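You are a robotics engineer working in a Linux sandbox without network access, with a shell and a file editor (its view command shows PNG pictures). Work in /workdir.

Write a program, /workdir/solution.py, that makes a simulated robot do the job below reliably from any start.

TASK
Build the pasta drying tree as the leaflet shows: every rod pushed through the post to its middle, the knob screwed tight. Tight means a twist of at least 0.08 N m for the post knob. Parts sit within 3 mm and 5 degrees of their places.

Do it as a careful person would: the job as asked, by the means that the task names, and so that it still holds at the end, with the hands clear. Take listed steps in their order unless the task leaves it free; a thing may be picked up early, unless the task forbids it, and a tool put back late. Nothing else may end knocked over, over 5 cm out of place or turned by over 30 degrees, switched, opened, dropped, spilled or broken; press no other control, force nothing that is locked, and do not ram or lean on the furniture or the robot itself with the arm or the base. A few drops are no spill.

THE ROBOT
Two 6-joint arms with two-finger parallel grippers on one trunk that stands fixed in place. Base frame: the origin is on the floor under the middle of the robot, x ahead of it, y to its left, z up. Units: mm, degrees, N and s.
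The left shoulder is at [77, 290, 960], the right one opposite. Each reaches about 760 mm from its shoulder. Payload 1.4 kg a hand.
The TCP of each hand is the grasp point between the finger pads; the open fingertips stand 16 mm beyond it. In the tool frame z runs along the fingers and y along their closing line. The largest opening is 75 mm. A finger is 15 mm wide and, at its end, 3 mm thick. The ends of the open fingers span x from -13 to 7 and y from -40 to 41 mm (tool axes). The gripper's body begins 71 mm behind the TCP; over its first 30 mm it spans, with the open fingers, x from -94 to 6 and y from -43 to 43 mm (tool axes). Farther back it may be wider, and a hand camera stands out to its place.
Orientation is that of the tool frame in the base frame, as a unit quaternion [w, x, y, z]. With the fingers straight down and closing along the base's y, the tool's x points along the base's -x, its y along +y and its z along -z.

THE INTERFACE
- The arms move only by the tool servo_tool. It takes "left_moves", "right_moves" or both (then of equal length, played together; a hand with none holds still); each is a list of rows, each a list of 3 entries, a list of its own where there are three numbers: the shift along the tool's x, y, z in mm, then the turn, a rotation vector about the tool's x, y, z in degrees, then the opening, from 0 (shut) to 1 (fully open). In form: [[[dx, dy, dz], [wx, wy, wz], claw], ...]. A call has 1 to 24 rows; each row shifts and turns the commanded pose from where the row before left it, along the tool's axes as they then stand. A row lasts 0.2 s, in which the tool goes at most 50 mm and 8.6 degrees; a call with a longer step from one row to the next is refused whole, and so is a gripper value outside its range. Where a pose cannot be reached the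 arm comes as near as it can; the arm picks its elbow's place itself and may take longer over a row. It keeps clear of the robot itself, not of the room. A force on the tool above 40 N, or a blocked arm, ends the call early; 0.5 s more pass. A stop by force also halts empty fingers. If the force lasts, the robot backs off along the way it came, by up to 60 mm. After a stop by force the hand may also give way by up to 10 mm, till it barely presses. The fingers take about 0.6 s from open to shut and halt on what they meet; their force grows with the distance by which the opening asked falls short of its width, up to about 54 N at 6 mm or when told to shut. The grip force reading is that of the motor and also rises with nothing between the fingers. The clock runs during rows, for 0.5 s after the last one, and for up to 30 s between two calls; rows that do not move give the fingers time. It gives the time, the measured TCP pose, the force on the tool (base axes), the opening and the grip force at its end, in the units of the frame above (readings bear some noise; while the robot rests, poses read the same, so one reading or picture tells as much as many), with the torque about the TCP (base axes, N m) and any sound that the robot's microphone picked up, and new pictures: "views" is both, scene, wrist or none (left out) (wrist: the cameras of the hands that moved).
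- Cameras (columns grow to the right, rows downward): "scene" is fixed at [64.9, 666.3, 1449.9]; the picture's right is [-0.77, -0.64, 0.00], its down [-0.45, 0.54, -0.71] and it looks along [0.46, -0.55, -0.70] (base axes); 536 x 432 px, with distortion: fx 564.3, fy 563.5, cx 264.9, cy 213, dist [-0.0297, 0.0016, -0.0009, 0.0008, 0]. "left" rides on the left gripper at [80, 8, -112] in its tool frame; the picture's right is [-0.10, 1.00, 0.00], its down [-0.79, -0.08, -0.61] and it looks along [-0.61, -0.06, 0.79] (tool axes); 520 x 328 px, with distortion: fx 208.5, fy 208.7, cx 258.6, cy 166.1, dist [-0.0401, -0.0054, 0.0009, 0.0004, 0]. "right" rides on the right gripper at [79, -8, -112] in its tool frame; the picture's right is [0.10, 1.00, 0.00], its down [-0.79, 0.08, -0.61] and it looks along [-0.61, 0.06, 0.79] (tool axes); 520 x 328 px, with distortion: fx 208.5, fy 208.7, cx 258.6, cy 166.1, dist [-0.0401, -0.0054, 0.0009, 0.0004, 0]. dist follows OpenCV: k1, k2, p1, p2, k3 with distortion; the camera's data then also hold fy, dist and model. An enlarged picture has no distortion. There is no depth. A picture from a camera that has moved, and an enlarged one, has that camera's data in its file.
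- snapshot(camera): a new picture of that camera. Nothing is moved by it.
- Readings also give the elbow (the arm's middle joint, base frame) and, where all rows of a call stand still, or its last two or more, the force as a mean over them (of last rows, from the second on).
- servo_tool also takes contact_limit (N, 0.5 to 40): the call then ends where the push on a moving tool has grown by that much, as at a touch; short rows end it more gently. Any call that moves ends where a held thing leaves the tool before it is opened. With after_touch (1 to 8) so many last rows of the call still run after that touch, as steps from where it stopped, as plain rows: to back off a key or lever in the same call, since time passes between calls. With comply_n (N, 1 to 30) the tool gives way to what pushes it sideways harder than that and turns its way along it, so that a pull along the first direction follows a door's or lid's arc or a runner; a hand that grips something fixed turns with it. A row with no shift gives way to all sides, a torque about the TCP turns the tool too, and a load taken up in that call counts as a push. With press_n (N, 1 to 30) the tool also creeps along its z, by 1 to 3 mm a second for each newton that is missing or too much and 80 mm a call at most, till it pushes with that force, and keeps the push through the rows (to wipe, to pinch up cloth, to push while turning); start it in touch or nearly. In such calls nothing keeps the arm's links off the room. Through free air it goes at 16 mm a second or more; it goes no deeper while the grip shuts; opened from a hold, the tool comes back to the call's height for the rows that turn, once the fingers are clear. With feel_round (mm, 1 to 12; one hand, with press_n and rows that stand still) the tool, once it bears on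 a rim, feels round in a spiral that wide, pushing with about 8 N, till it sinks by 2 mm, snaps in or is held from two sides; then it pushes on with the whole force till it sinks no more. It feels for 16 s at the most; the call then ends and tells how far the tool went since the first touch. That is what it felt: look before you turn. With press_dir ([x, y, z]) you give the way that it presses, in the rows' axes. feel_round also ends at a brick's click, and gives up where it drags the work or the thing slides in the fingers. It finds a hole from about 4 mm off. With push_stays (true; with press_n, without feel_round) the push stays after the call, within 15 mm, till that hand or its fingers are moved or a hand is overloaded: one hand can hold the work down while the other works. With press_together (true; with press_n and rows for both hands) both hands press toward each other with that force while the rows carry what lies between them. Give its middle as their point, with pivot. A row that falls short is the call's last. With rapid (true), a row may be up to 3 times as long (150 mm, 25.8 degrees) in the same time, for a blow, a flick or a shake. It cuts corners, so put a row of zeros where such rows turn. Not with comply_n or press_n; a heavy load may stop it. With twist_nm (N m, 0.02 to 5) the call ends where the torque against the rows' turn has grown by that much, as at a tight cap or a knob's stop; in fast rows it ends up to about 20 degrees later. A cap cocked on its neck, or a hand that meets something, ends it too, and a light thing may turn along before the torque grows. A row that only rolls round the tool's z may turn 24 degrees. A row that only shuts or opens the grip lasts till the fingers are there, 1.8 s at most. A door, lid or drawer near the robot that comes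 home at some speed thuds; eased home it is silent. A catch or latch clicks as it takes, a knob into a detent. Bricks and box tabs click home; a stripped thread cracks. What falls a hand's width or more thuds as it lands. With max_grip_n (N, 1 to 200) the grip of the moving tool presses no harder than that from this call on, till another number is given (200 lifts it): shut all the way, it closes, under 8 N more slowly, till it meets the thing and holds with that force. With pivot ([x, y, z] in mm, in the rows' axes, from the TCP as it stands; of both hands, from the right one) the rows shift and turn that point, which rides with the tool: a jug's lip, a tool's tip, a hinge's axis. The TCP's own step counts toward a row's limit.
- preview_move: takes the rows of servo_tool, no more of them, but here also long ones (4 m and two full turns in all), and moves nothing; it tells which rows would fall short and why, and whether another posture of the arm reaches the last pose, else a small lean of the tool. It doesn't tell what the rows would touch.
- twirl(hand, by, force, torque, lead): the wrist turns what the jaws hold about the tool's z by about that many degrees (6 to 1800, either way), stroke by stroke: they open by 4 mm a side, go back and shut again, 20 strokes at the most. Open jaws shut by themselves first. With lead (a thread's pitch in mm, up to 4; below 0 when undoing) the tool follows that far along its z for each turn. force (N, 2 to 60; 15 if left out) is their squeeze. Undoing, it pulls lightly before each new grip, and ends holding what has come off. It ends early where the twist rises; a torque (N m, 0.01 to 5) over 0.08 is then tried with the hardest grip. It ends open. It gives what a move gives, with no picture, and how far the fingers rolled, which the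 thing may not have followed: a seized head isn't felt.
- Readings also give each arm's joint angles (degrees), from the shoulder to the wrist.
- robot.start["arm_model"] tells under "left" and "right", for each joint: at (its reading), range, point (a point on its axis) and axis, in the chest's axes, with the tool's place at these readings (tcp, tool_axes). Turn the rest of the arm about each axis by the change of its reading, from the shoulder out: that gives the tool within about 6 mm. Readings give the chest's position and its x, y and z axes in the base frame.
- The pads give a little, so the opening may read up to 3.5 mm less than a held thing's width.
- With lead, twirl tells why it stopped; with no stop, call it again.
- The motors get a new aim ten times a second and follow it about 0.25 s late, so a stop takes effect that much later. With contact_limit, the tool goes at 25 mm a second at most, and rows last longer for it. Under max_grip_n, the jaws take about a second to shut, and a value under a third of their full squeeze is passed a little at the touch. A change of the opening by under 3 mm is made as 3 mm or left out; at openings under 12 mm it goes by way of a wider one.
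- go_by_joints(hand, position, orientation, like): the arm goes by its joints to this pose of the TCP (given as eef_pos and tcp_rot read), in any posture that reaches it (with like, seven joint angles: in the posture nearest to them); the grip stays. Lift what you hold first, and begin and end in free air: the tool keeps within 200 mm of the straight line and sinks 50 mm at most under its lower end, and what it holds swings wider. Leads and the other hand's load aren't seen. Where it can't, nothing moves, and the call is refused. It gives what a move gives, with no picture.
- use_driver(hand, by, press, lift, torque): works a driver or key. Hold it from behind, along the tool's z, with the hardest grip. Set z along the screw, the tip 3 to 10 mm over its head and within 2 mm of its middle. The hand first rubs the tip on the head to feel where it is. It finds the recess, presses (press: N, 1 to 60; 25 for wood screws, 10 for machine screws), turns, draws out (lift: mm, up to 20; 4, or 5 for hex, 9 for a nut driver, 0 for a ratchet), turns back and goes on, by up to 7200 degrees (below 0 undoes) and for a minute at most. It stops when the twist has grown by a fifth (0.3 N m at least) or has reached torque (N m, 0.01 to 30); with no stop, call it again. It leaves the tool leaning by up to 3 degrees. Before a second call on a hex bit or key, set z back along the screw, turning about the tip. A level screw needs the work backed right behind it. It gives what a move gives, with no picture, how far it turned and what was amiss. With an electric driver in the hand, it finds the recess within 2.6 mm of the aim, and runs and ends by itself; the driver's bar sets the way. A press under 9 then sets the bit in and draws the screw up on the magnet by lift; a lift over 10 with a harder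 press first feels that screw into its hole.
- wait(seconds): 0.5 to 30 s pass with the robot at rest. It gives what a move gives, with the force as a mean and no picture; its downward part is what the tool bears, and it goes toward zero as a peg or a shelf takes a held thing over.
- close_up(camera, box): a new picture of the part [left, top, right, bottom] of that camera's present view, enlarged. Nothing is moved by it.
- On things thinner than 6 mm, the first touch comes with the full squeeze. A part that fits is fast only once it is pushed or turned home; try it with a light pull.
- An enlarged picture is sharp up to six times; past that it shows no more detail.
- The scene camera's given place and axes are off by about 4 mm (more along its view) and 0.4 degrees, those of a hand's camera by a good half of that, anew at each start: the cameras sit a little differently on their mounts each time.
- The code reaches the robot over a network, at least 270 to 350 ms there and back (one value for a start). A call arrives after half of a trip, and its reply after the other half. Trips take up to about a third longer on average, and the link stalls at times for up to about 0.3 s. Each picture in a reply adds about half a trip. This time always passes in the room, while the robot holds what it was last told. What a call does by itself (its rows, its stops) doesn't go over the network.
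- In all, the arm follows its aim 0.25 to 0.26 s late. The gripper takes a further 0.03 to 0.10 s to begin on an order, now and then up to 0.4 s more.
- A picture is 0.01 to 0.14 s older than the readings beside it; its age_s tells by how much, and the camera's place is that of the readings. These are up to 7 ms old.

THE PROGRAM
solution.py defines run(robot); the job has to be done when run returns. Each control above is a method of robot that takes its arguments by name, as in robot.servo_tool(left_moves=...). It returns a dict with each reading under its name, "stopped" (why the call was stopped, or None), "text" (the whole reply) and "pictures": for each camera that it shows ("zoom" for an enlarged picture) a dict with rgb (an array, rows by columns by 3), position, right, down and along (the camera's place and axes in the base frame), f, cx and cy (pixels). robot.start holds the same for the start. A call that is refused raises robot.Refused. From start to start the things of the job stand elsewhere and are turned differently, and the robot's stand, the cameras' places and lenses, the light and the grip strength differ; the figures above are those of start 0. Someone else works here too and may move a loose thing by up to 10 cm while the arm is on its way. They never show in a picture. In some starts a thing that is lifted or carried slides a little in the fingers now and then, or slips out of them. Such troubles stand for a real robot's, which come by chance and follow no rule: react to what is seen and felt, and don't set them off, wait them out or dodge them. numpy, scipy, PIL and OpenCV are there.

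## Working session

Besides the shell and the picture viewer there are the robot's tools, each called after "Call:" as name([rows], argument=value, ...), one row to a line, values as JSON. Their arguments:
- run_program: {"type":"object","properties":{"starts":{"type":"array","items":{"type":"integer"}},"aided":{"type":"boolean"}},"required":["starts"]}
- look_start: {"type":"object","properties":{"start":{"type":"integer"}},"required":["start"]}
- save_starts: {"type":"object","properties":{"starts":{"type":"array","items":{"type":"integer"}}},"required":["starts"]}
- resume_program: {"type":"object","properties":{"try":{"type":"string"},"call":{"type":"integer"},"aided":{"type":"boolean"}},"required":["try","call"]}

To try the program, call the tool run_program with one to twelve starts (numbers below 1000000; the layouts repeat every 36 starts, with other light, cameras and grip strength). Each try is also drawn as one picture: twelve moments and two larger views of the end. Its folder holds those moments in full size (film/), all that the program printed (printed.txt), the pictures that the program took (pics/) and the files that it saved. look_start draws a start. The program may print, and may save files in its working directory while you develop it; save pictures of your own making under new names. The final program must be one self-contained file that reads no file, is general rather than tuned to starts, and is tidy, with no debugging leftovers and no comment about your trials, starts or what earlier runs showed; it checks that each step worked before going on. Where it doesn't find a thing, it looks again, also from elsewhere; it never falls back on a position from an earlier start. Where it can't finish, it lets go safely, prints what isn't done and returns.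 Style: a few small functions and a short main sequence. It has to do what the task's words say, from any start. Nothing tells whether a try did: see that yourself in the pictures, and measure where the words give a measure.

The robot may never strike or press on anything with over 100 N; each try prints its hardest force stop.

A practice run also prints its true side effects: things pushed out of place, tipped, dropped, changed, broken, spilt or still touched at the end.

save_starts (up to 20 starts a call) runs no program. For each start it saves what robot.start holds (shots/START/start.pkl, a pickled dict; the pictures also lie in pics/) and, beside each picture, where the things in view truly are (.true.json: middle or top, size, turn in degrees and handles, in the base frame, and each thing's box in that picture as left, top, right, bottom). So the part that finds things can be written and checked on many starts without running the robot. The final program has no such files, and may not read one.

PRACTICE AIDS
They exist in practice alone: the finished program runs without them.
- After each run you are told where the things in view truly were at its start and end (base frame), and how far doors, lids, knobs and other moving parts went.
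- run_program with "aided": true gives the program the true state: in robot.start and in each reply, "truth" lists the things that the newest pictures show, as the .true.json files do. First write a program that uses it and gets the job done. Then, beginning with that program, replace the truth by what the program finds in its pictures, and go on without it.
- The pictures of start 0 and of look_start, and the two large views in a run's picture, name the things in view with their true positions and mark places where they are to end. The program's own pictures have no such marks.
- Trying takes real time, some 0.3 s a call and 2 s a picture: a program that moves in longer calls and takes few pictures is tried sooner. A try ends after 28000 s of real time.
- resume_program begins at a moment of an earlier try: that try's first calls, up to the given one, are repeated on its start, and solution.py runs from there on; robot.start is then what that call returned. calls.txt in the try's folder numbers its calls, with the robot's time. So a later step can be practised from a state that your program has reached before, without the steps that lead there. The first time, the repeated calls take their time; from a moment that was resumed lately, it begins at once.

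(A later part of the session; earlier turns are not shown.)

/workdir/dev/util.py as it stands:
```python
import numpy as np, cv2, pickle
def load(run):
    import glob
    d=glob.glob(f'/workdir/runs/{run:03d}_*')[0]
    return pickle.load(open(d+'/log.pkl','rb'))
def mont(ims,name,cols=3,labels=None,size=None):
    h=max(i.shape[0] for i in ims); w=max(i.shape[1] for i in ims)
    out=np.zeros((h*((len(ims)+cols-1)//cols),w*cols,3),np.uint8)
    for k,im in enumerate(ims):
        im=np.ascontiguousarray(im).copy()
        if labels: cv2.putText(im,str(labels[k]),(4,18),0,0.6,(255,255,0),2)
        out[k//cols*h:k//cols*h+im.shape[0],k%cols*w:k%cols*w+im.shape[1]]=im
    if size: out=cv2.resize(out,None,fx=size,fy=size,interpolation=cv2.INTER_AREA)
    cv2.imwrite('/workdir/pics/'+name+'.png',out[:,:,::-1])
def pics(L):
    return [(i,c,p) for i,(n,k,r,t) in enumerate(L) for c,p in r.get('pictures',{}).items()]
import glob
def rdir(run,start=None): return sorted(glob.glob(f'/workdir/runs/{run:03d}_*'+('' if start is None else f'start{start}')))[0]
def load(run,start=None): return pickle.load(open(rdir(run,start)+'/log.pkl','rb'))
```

View /workdir/start0/pics/000_scene.png

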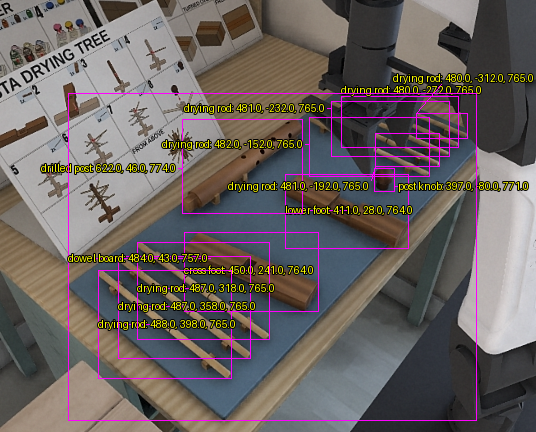

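```bash
cd /workdir; for f in e3 e4 e5 e6 e7 e8 e9 e14 t21 t22 t25 t26 t27; do echo "### $f"; cat dev/$f.py; done; ls runs; ls pics
```

```text
### e3
@guarded
def run(robot):
    cell = fresh(robot); V = survey(cell)
    for p in (cell.lower, cell.cross, cell.knob): p.put(max(search(cell, V, p), key=lambda f: f.share).poses[0])
    checkpoint(cell, 'survey')
    spot = shift(420, 40, 764) @ turn(Z, -30)
    def plan(part, grasps, places, arms):
        opts = [(min(merit(cell, a, [part.pose @ g, part.pose @ g @ shift(0, 0, -60)], [part], 62), merit(cell, a, [p @ g, lifted(p @ g, 50)], [cell.lower, part], 62)), a, g, p) for a in arms for g in grasps for p in places]
        best = max(opts, key=lambda o: o[0]); log(best[0], best[1].name, untwist(best[2])); return best[1:]
    arm, g, place = plan(cell.lower, foot_grasps((-42, 42)), [spot, spot @ turn(Z, 180)], cell.arms)
    pick(cell, arm, cell.lower, g, 62, 44)
    measure(cell, cell.lower, [arm.look()], (2, 1, 2, 2, 2, 2))
    put_down(cell, arm, cell.lower, place, 62)
    measure(cell, cell.lower, [arm.look()]); log(untwist(cell.lower.pose), tr('lower foot'))
    cell.park(arm)
    grasps = [g for g in foot_grasps((-45, 45)) if (inv(g) @ [0, 0, 0, 1])[0] > 0]
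    arm, g, place = plan(cell.cross, grasps, [cell.lower.pose @ turn(Z, a) for a in (90, -90)], cell.arms)
    pick(cell, arm, cell.cross, g, 62, 44)
    cell.travel(arm, lifted(place @ inv(cell.cross.lies), 45))
    arm.glide(lifted(place @ inv(cell.cross.lies), 28), step=4)
    checkpoint(cell, 'cross')
    v = arm.look(); w = arm.look(apply(cell.lower.pose, grid((-50, 50), (-40, 40), (0, 40))))
    show('hover', [v, w], [(p.pose, p.shape) for p in (cell.lower, cell.cross)], 2)
### e4
@guarded
def run(robot):
    cell, _ = restore(robot, '011_start0/ck_cross.pkl'); arm = cell.left; lower, cross = cell.lower, cell.cross
    def rel():
        observe(cell, [arm.look()], (lower, (3, 3, 1.5, .3, .3, 2)), (cross, (2, 1, 2, 1, 2, 1)))
        return untwist(inv(lower.pose @ turn(Z, -90)) @ cross.pose)
    def goal(): return arm.fk(arm.goal + arm.offset)
    for off in ([0, 0], [1, 0], [0, 1], [1.2, -1.2], [2, 0], [0, -2], [2, 2]):
        for k in range(5):
            r = rel(); log('rel', r, 'lag', untwist(inv(goal()) @ arm.tool))
            if np.abs(r[:2] - off).max() < .4 and np.abs(r[3:]).max() < .5: break
            want = lower.pose @ turn(Z, -90) @ shift(*off, 27); g = want @ inv(cross.pose) @ goal()
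            arm.close_in(lifted(g, 14), g)
        g = goal()
        for dz in (14, 22, 31):
            rp = arm.glide(lifted(g, -dz), step=1.5); log('   down', dz, rel(), arm.force, [l for l in rp['text'].split('\n') if 'sound' in l or 'hear' in l])
        log(tr('lower foot', 'cross foot'))
        arm.glide(lifted(g, 14), step=3); arm.close_in(lifted(g, 14), g)
### e5
def raw(arm, qs):
    rows = []
    for q in qs:
        aim = arm.base_as_read @ inv(arm.base) @ arm.fk(q)
        step = untwist(inv(arm.aim) @ aim); rows.append([step[:3].tolist(), step[3:].tolist(), arm.opening / FULL_OPEN]); arm.aim = arm.aim @ twist(step)
    r = arm.robot.servo_tool(**{arm.name + '_moves': rows}); arm.take_reading(r); return r
@guarded
def run(robot):
    cell, _ = restore(robot, '011_start0/ck_cross.pkl'); arm = cell.left
    arm.glide(lifted(arm.tool, 60))
    q0 = arm.goal.copy(); out = []
    sg = np.array([1, -1, -1, 1, 1, 1])
    for d in list(np.arange(0, 2.5, .05)) + list(np.arange(2.5, -.5, -.05)):
        raw(arm, [q0 + d * sg]); out.append(np.r_[d, (arm.q_read - q0) * sg])
    np.save('ramp.npy', out)
    for k in range(8):
        A = [3, 3, 2, 2, 3, 3, 2, 2][k]; n = 22 if k < 4 else 44
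        path = [q0 + sg * (-1) ** (i // 2) * DEAD_BAND * A * (1 - i / n) for i in range(n)] + [q0, q0]
        for f in range(0, len(path), 24): raw(arm, path[f:f + 24])
        log('dither', A, n, arm.q_read - q0)
### e6
def extra(r): return [l for l in r['text'].split('\n') if not l.startswith(('left_', 'right_', 'chest', 'left j', 'right j'))]
@guarded
def run(robot):
    cell, _ = restore(robot, '011_start0/ck_cross.pkl'); arm = cell.left; lower, cross = cell.lower, cell.cross
    def rel():
        observe(cell, [arm.look()], (lower, (3, 3, 1.5, .3, .3, 2)), (cross, (2, 1, 2, .5, 1, .5)))
        return untwist(inv(lower.pose @ turn(Z, -90)) @ cross.pose)
    def goal(): return arm.fk(arm.goal + arm.offset)
    for off in ([3, 0], [0, 3], [-3, 0], [0, -3], [2.5, 2.5], [-2, 2]):
        for k in range(2):
            r = rel(); log('rel', r)
            want = lower.pose @ turn(Z, -90) @ shift(*off, 27); g = want @ inv(cross.pose) @ goal()
            arm.close_in(lifted(g, 14), g)
        g = goal()
        arm.glide(lifted(g, -17), step=1.5); log('   down', rel(), arm.force)
        d = (arm.aim[:3, :3].T @ -Z).tolist()
        r = arm.robot.servo_tool(left_moves=[[[0, 0, 0], [0, 0, 0], 0]] * 3, press_n=6, press_dir=d, feel_round=5); arm.take_reading(r)
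        log(extra(r), arm.force); log('   felt', rel(), tr('lower foot', 'cross foot'))
        arm.take_up(); log('   taken up', rel(), arm.force)
        arm.glide(lifted(arm.tool, 42), step=3)
### e7
def goal(arm): return arm.fk(arm.goal + arm.offset)
@guarded
def run(robot):
    cell, _ = restore(robot, '011_start0/ck_cross.pkl'); arm, eye = cell.left, cell.right; lower, cross, post = cell.lower, cell.cross, cell.post
    focus = lower.pose[:3, 3] + 20 * Z
    watch(cell, eye, focus, [turn(Z, a)[:3, :3] @ (lower.pose[:3, 0] + .8 * Z) for a in (45, 135, 225, 315)])
    log('eye', eye.camera_at(eye.q_read)[:3, 3] - focus)
    home = turn(Z, -90)
    def rel():
        observe(cell, [arm.look(), eye.look(round_about(focus, 70))], (lower, (3, 3, 1.5, .3, .3, 2)), (cross, (2, 1, 2, 1, 2, 1)))
        return untwist(inv(lower.pose @ home) @ cross.pose)
    for k in range(6):
        r = rel(); log('rel', r)
        want = lower.pose @ home @ shift(0, 0, 27); g = want @ inv(cross.pose) @ goal(arm)
        arm.close_in(lifted(g, 14), g); r = rel(); log('rel', r)
        if np.abs(r[:2]).max() > 1: continue
        arm.glide(lifted(g, -31), step=3); r = rel(); log('   down', r, arm.force, tr('lower foot', 'cross foot'))
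        if r[2] < 2: break
        arm.glide(lifted(g, 4), step=3)
    arm.glide(lifted(goal(arm), -12), step=2); log('pressed', rel(), arm.force)
    arm.glide(lifted(goal(arm), 10), step=2)
    cross.put(cross.pose); arm.set_fingers(62); arm.glide(arm.tool @ shift(0, 0, -60)); log(rel(), tr('lower foot', 'cross foot'))
    cell.park(eye)
    checkpoint(cell, 'feet')
    opts = []
    for h, lean, around, flip, spin, a in itertools.product((65, 150), (0, 10, 20), range(-70, 71, 10), (0, 180), (0, 180), cell.arms):
        g = turn(Z, around) @ hand_pose([0, 0, h], 180, lean, flip)
        P = post.pose @ g; Q = lower.pose @ shift(0, 0, 12) @ turn(Z, spin) @ g
        m = min(merit(cell, a, [P, P @ shift(0, 0, -60)], [post], 56), merit(cell, a, [Q, lifted(Q, 50)], [post], 40))
        opts.append((m, h, lean, around, flip, spin, a.name, g))
    opts.sort(key=lambda o: -o[0])
    for o in opts[:15]: log(o[:-1])
### e8
def goal(arm): return arm.fk(arm.goal + arm.offset)
@guarded
def run(robot):
    cell, _ = restore(robot, '015_start0/ck_feet.pkl'); arm, eye = cell.left, cell.right; lower, cross, post = cell.lower, cell.cross, cell.post
    opts = []
    for h, lean, around, spin in itertools.product((68,), (-10, 0, 10, 20), (15, 20, 25), (0, 180)):
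        g = turn(Z, around) @ hand_pose([0, 0, h], 180, lean) @ shift(0, 0, -8)
        P = post.pose @ g; Q = lower.pose @ shift(0, 0, 12) @ turn(Z, spin) @ g
        m = (merit(cell, arm, [P, P @ shift(0, 0, -60)], [post], 50), merit(cell, arm, [Q, lifted(Q, 50)], [post], 40))
        opts.append((min(m), m, h, lean, around, spin, g))
    opts.sort(key=lambda o: -o[0])
    for o in opts[:8]: log(np.array(o[1]), o[2:-1])
    spin, g = opts[0][-2:]
    pick(cell, arm, post, g, 52, 36)
    home = lower.pose @ shift(0, 0, 12) @ turn(Z, spin)
    cell.travel(arm, lifted(home @ inv(post.lies), 60))
    arm.glide(lifted(home @ inv(post.lies), 36), step=4)
    focus = lower.pose[:3, 3] + 22 * Z
    watch(cell, eye, focus, [turn(Z, a)[:3, :3] @ (lower.pose[:3, 0] + .5 * Z) for a in (45, 135, 225, 315)])
    log('eye', eye.camera_at(eye.q_read)[:3, 3] - focus)
    checkpoint(cell, 'post', spin=spin)
    V = [arm.look(), eye.look(), eye.look(round_about(focus, 30)), arm.look(round_about(focus, 30))]
    show('hover', V, [(p.pose, p.shape) for p in (cell.lower, cell.cross, post)], 1.5, 2)
### e9
def goal(arm): return arm.fk(arm.goal + arm.offset)
@guarded
def run(robot):
    cell, x = restore(robot, '016_start0/ck_post.pkl'); arm, eye = cell.left, cell.right; lower, cross, post = cell.lower, cell.cross, cell.post
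    focus = lower.pose[:3, 3] + 22 * Z
    base = shift(0, 0, 12) @ turn(Z, 90 + x['spin'])
    V = [eye.look()]
    def rel(views, reaches=(8, 5, 3, 2)):
        observe(cell, views, (cross, (4, 4, 2, .5, .5, 2)), (post, (3, 3, 3, 1.5, 1.5, 3)), reaches=reaches)
        return untwist(inv(cross.pose @ base) @ post.pose @ shift(0, 0, -22))
    def see(): return rel([arm.look(), eye.look(), eye.look(round_about(focus, 36))])
    log('wide', rel([arm.look(), eye.look()], (10, 6, 3, 2)))
    for off in ([0, 0], [0, 0], [1.5, 0], [0, 1.5], [-1.5, -1.5]):
        log('see', see())
        lags = []
        for k in range(10):
            want = cross.pose @ base @ shift(*off, 22 + 3) @ inv(post.lies)
            g = want @ twist(np.mean(lags or [untwist(inv(arm.tool) @ goal(arm))], 0))
            arm.close_in(lifted(g, 12), g); lags.append(untwist(inv(arm.tool) @ g))
            e = untwist(inv(cross.pose @ base) @ post.pose @ shift(0, 0, -22)); log('  by readings', e)
            if np.abs(e[:2] - off).max() < .6: break
        log('hover', see())
        arm.glide(lifted(g, -10), step=2); r = see(); log('down', r, arm.force)
        arm.glide(lifted(g, 8), step=3)
### e14
def rod_grasp(s, lean, flip): return shift(0, 0, s) @ turn(Y, 90 - lean) @ turn(Z, flip) @ shift(0, 0, -7)
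@guarded
def run(robot):
    cell, x = restore(robot, '022_start0/ck_post_in4.pkl'); L, R = cell.left, cell.right; lower, cross, post = cell.lower, cell.cross, cell.post
    L.press = None
    post.put(post.pose); L.set_fingers(60); L.glide(L.tool @ shift(0, 0, -60))
    observe(cell, [L.look()], (post, (3, 3, 1, .5, .5, 2)), (cross, (3, 3, 1, .3, .3, 2)), (lower, (3, 3, 1, .3, .3, 2)))
    log(untwist(post.pose), tr('drilled post'))
    cell.park(L)
    checkpoint(cell, 'post_free')
    rod = cell.rods[0]; rod.put(cell.board @ RACK[0] @ turn(X, 180)); arm = R
    M = post.pose @ HOLES[0]
    if M[1, 2] < 0: M = M @ turn(X, 180)
    log('hole azimuth', heading(M[:3, 2]))
    opts = []
    for lean, roll in itertools.product((-30, -15, 0, 15), range(-90, 1, 10)):
        g = rod_grasp(80, lean, 180)
        m = merit(cell, arm, [rod.pose @ g, lifted(rod.pose @ g, 50)], [rod], 26), merit(cell, arm, [M @ shift(0, 0, d) @ turn(Z, roll) @ g for d in (-180, -120)], [rod], 26)
        opts.append((min(m), m, lean, roll))
    opts.sort(key=lambda o: -o[0])
    for o in opts[:12]: log(np.array(o[1]), o[2:])
    g = rod_grasp(80, -15, 180); roll = -50
    arm.opening = 28
    cell.travel(arm, rod.pose @ g @ shift(0, 0, -50))
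    observe(cell, [arm.look()], (rod, (1, 4, 5, .7, .3, .01)))
    arm.glide(rod.pose @ g @ shift(0, 0, -20), rod.pose @ g, step=5)
    log('at grasp', untwist(inv(rod.pose @ g) @ arm.tool))
    log('width', arm.set_fingers(0, max_grip_n=20)); rod.put(rod.pose, arm)
    arm.glide(lifted(arm.tool, 50)); log('width', arm.width)
    observe(cell, [arm.look()], (rod, (2, 2, 3, 1, 1, .01))); log('in hand', untwist(rod.lies @ g))
    hover = M @ shift(0, 0, -180) @ turn(Z, roll) @ inv(rod.lies)
    cell.travel(arm, hover)
    focus = apply(M, [0, 0, -20])
    watch(cell, L, focus, [M[:3, :3] @ [-.8, -.6, -.2], M[:3, :3] @ [-.8, -.6, .3]])
    log('eye', apply(inv(M), L.camera_at(L.q_read)[:3, 3]))
    checkpoint(cell, 'hover', M=M, roll=roll)
    V = [arm.look(), arm.look(round_about(focus, 35)), L.look(), L.look(round_about(focus, 35))]
    show('hover', V, [(p.pose, p.shape) for p in (post, rod)], 1.5, 2)
    cell.robot.snapshot(camera='scene')
### t21
from lib import *
class Rb: start=pickle.load(open('/workdir/shots/0/start.pkl','rb'))
c=Cell(Rb); arm=c.right
def grasp(g,lean,flip): return shift(0,0,-g)@turn(Y,90-lean)@turn(Z,flip)@shift(0,0,-7)
# picks
opts=list(itertools.product((0,180),(70,),(-30,-15,0,15,30),(0,180)))
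for s in (16,19,7,12,2,0,3,15):
    c.board=true_board(s); line_=[]
    for end,g,lean,flip in opts:
        sl=[]
        for k in (0,4,5,7):
            a=c.right if k<5 else c.left
            T=c.board@RACK[k]@turn(X,end)@grasp(g,lean,flip); sl.append(min(a.slack(a.ik(T)),a.slack(a.ik(lifted(T,50)))))
        if min(sl)>3: line_.append('e%d l%d f%d:%d'%(end,lean,flip,min(sl)))
    print(s,c.board[:2,3].round(),line_)
# insertions, right arm
c.board=shift(420,0,752)
for tx,ty in ((350,0),(420,0),(460,0),(420,-80),(420,80)):
  c.board=shift(tx+20,ty,752); P=shift(tx,ty,776); obst=carried(P,c.post.balls)
  print('tree',tx,ty)
  for lean,flip in ((0,0),(15,0),(30,0),(0,180),(-15,180),(-30,180)):
    row=[]
    for h in (130,270):
      txt=''
      for az in range(-30,211,15):
        M=P@shift(0,0,h)@turn(Z,az)@turn(Y,90); best=(-99,0)
        for roll in range(-90,91,15):
            G=grasp(70,lean,flip); q=np.array([arm.ik(M@shift(0,0,d)@turn(Z,roll)@G) for d in (-185,-90,0)]); sl=arm.slack(q).min()
            if sl<3 or sl<best[0]: continue
            room=min(c.clearance(arm,q,obst,12,np.zeros((0,4))).min(),c.clearance(arm,q[:1],obst,12,carried(inv(G),c.rods[0].balls))[0]+8)
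            best=max(best,(min(sl,2*room),roll))
        txt+='%3d'%best[0] if best[0]>0 else '  .'
      row.append(txt)
    print('  l%3d f%3d'%(lean,flip),' |'.join(row))
print(' '*11,''.join('%3d'%(a//15) for a in range(-30,211,15)))
### t22
from lib import *
class Rb: start=pickle.load(open('/workdir/shots/0/start.pkl','rb'))
c=Cell(Rb); arm=c.right
def grasp(g,lean,flip): return shift(0,0,-g)@turn(Y,90-lean)@turn(Z,flip)@shift(0,0,-7)
AZ=(0,90,45,135,22.5,112.5,67.5,157.5); rb=c.rods[0].balls
for tx,ty in ((346,0),(400,0),(452,0)):
  c.board=shift(tx+10,ty,752); print('tree',tx,ty)
  for g,lean,flip in ((80,0,0),(80,15,0),(80,30,0),(124,0,0),(124,15,0),(80,0,180),(80,-15,180),(80,-30,180),(124,0,180),(124,-15,180),(124,-30,180)):
    row=[]
    for k in (0,1,3,4,6,7):
      best=(-99,0,0,0,0); G=grasp(g,lean,flip)
      for az in range(45,166,15):
        P=shift(tx,ty,776)@turn(Z,az-AZ[k]); obst=np.vstack([carried(P,c.post.balls)]+[carried(P@HOLES[j],rb) for j in range(k)]); M=P@HOLES[k]@turn(Y,2)
        for roll in range(-90,91,10):
            q=np.array([arm.ik(M@shift(0,0,d)@turn(Z,roll)@G) for d in (-180,-90,-45,0)]); sl=arm.slack(q).min()
            if sl<3 or sl<best[0]: continue
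            room=c.clearance(arm,q,obst,24,np.zeros((0,4))).min()
            best=max(best,(min(sl,2*room),sl,room,az,roll))
      row.append('%3d/%3d a%3d r%3d'%best[1:])
    print('  g%3d l%3d f%3d'%(g,lean,flip),' |'.join(row))
### t25
from lib import *
def rd(r,n='right'):
    w,x,y,z=r[n+'_tcp_rot']; T=shift(r[n+'_eef_pos']); T[:3,:3]=Rotation.from_quat([x,y,z,w]).as_matrix(); return T
L=load(29); out=[]
for i,(n,k,r,t) in enumerate(L):
    if n=='servo_tool' and r['right_width']<35 and len(k['right_moves'])>5 and i>25:
        T=rd(r); out.append((round(heading(T[:3,2]),2),r['right_moment'][2]))
print(out[-12:])
cell,x,G=offline(28,'023_start0/ck_post_free.pkl'); L=load(28); a=cell.right
for i,(n,k,r,t) in enumerate(L[1:9]):
    if 'right_eef_pos' in r:
        for row in k.get('right_moves',[]): a.aim=a.aim@twist(np.r_[row[0],row[1]])
        a.take_reading(r); qa=a.ik(a.base@inv(a.base_as_read)@a.aim); print(n,len(k.get('right_moves',[])),a.tool[:3,3],'q',a.q_read,'aim-q',qa-a.q_read)
### t26
from lib import *
def rd(r,n):
    w,x,y,z=r[n+'_tcp_rot']; T=shift(r[n+'_eef_pos']); T[:3,:3]=Rotation.from_quat([x,y,z,w]).as_matrix(); return T
cell,x,G=offline(26,'023_start0/ck_post_free.pkl'); L=load(26); last=L[0][2]; D=[]; F=[]
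for n,k,r,t in L[1:]:
    if 'right_eef_pos' in r:
        if n=='servo_tool' and max(np.abs(np.r_[m[0],m[1]]).max() for m in k.get('right_moves',k.get('left_moves')))<1e-3: F.append(np.r_[untwist(inv(rd(last,'right'))@rd(r,'right'))[:3],r['right_width']])
        if 'left_moves' in k: print('left moved; right drift',untwist(inv(rd(last,'right'))@rd(r,'right'))[:3])
        last=r
    elif n=='snapshot':
        a=getattr(cell,k['camera']); D.append(untwist(inv(rd(last,a.name)@a.camera_as_read)@camera_pose(r['pictures'][a.name])))
D=np.array(D); print(np.abs(D).max(0),np.abs(D).mean(0)); print(np.array(F)); print(L[5][2].keys(), L[1][2]['text'])
### t27
from lib import *
cell,x,G=offline(26,'023_start0/ck_post_free.pkl'); L=load(26); a=cell.right
print(L[4][2]['pictures']['right']['position'],L[4][2]['pictures']['right']['along'])
for i,(n,k,r,t) in enumerate(L[1:36]):
    if n=='go_by_joints' and k['hand']=='right':
        w,x,y,z=k['orientation']; a.aim=shift(k['position']); a.aim[:3,:3]=Rotation.from_quat([x,y,z,w]).as_matrix()
    if 'right_eef_pos' in r:
        for row in k.get('right_moves',[]): a.aim=a.aim@twist(np.r_[row[0],row[1]])
        a.take_reading(r)
    elif n=='snapshot' and k['camera']=='right':
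        a.as_read=camera_pose(r['pictures']['right'])@inv(a.camera_as_read); a.q_read=a.ik(a.base@inv(a.base_as_read)@a.as_read)
    else: continue
    qa=a.ik(a.base@inv(a.base_as_read)@a.aim); print(n[:5],len(k.get('right_moves',[])),r.get('t'),a.tool[:3,3],'q',a.q_read,'aim-q',qa-a.q_read)
002_start1
003_start0
004_start0
005_start0
006_start0
006_start3
007_start0
008_start0
009_start0
009_start15
010_start0
010_start13
010_start15
010_start16
010_start3
010_start4
010_start7
010_start9
011_start0
012_start0
013_start0
014_start0
015_start0
016_start0
017_start0
018_start0
019_start0
020_start0
021_start0
022_start0
023_start0
024_start0
025_start0
026_start0
027_start0
028_start0
029_start0
a.png
b.png
m0.png
m12.png
m18.png
m6.png
```

```bash
cd /workdir/dev; cat > /tmp/t.py <<'E'
import sys; sys.path.insert(0,'/workdir/dev')
from util import *
t0=None
for s in (0,3,4,7,9,13,15,16):
    L=load(10,s); t0=t0 or L[0][3]; print(s,len(L),round(L[0][3]-t0),round(L[-1][3]-t0), [r['t'] for n,k,r,t in L if 't' in r][-1])
L=load(26)
import collections
D=collections.defaultdict(list)
for (n,k,r,t),(n0,k0,r0,t0) in zip(L[1:],L): D[n].append((t-t0,len(k.get('left_moves',k.get('right_moves',[])))))
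for n,v in D.items(): v=np.array(v); print(n,len(v),np.median(v[:,0]),v[:,0].sum(),v[:,1].sum())
r=[r for n,k,r,t in L if r.get('truth')][3]; print(r['truth'][:4])
E
python3 /tmp/t.py; ls /workdir/runs/029_start0 | head -20; head -5 /workdir/runs/029_start0/calls.txt; tail -3 /workdir/runs/029_start0/calls.txt; du -sh /workdir/runs; df -h /workdir | tail -1; free -g; nproc
```

```text
0 42 0 109 126.1
3 42 3 103 121.9
4 42 19 113 119.0
7 42 19 106 115.7
9 42 3 98 117.9
13 42 3 95 116.6
15 42 19 108 113.5
16 42 13 100 115.9
servo_tool 48 1.9525660276412964 107.21864247322083 497.0
go_by_joints 6 0.3984215259552002 2.846721887588501 0.0
snapshot 52 0.8282350301742554 44.326645612716675 0.0
close_up 24 0.7729432582855225 19.71928882598877 0.0
[{'name': 'lower foot', 'centre': [414.0, 46.0, 764.0], 'size': [220.0, 44.0, 24.0], 'yaw': -32.0, 'tilt': 0, 'foot_top_z': [752.0, 776.0]}, {'name': 'cross foot', 'centre': [414.0, 46.0, 764.0], 'size': [220.0, 44.0, 24.0], 'yaw': -121.0, 'tilt': 0, 'foot_top_z': [752.0, 776.0]}, {'name': 'drilled post', 'centre': [414.0, 46.0, 916.0], 'size': [36.0, 36.0, 324.0], 'yaw': -33.0, 'tilt': 0, 'foot_top_z': [754.0, 1078.0]}, {'name': 'drying rod', 'centre': [488.0, 398.0, 765.0], 'size': [280.0, 10.0, 10.0], 'yaw': -1.0, 'tilt': 0, 'foot_top_z': [760.0, 770.0]}]
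calls.txt
ck_knob_on.pkl
film
film.png
log.pkl
log.txt
o0152_obs.jpg
o0157_obs.jpg
o0160_obs.jpg
o0163_obs.jpg
o0166_obs.jpg
o0169_obs.jpg
o0172_obs.jpg
o0178_obs.jpg
o0196_obs.jpg
o0214_obs.jpg
o0232_obs.jpg
o0250_obs.jpg
o0268_obs.jpg
o0286_obs.jpg
1 4.1 s servo_tool
2 6.6 s servo_tool
3 6.9 s snapshot
4 12.8 s servo_tool
5 15.1 s servo_tool
350 822.2 s servo_tool
351 825.7 s servo_tool
352 827.4 s servo_tool
983M	/workdir/runs
/dev/vda        252G  2.4G   79G   3% /
               total        used        free      shared  buff/cache   available
Mem:               3           0           3           0           0           3
Swap:              0           0           0
2
```

```bash
cd /workdir/runs; ls 026_start0/pics | head -12; ls 026_start0/pics | wc -l; du -sh 026_start0/pics; sed -n 126,142p 026_start0/calls.txt; cat 026_start0/pics/$(ls 026_start0/pics | grep zoom | grep json | head -1) | head -c 700; echo; ls 029_start0/pics | tail -4; head -c 600 029_start0/printed.txt
```

```text
170_right.json
170_right.png
175_right.json
175_right.png
179_right.json
179_right.png
180_left.json
180_left.png
181_zoom.json
181_zoom.png
184_right.json
184_right.png
152
18M	026_start0/pics
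126 279.3 s go_by_joints
127 285.2 s servo_tool
128 286.5 s servo_tool
129 287.5 s go_by_joints
130 287.9 s snapshot
131 291.5 s servo_tool
132 294.2 s servo_tool
133 296.2 s servo_tool
134 296.6 s snapshot
135 301.1 s servo_tool
136 302.2 s go_by_joints
137 307.7 s servo_tool
138 308.1 s snapshot
139 308.6 s snapshot
140 309.2 s close_up
141 311.6 s servo_tool
142 312.0 s snapshot
{"position": [443.4, 131.9, 1048.0], "right": [-0.9173, 0.3928, 0.0657], "down": [0.3694, 0.9007, -0.2287], "along": [-0.149, -0.1856, -0.9713], "f": 524.5, "cx": 338.1, "cy": 348.8, "age_s": 0.018}
400_zoom.json
400_zoom.png
401_zoom.json
401_zoom.png
```

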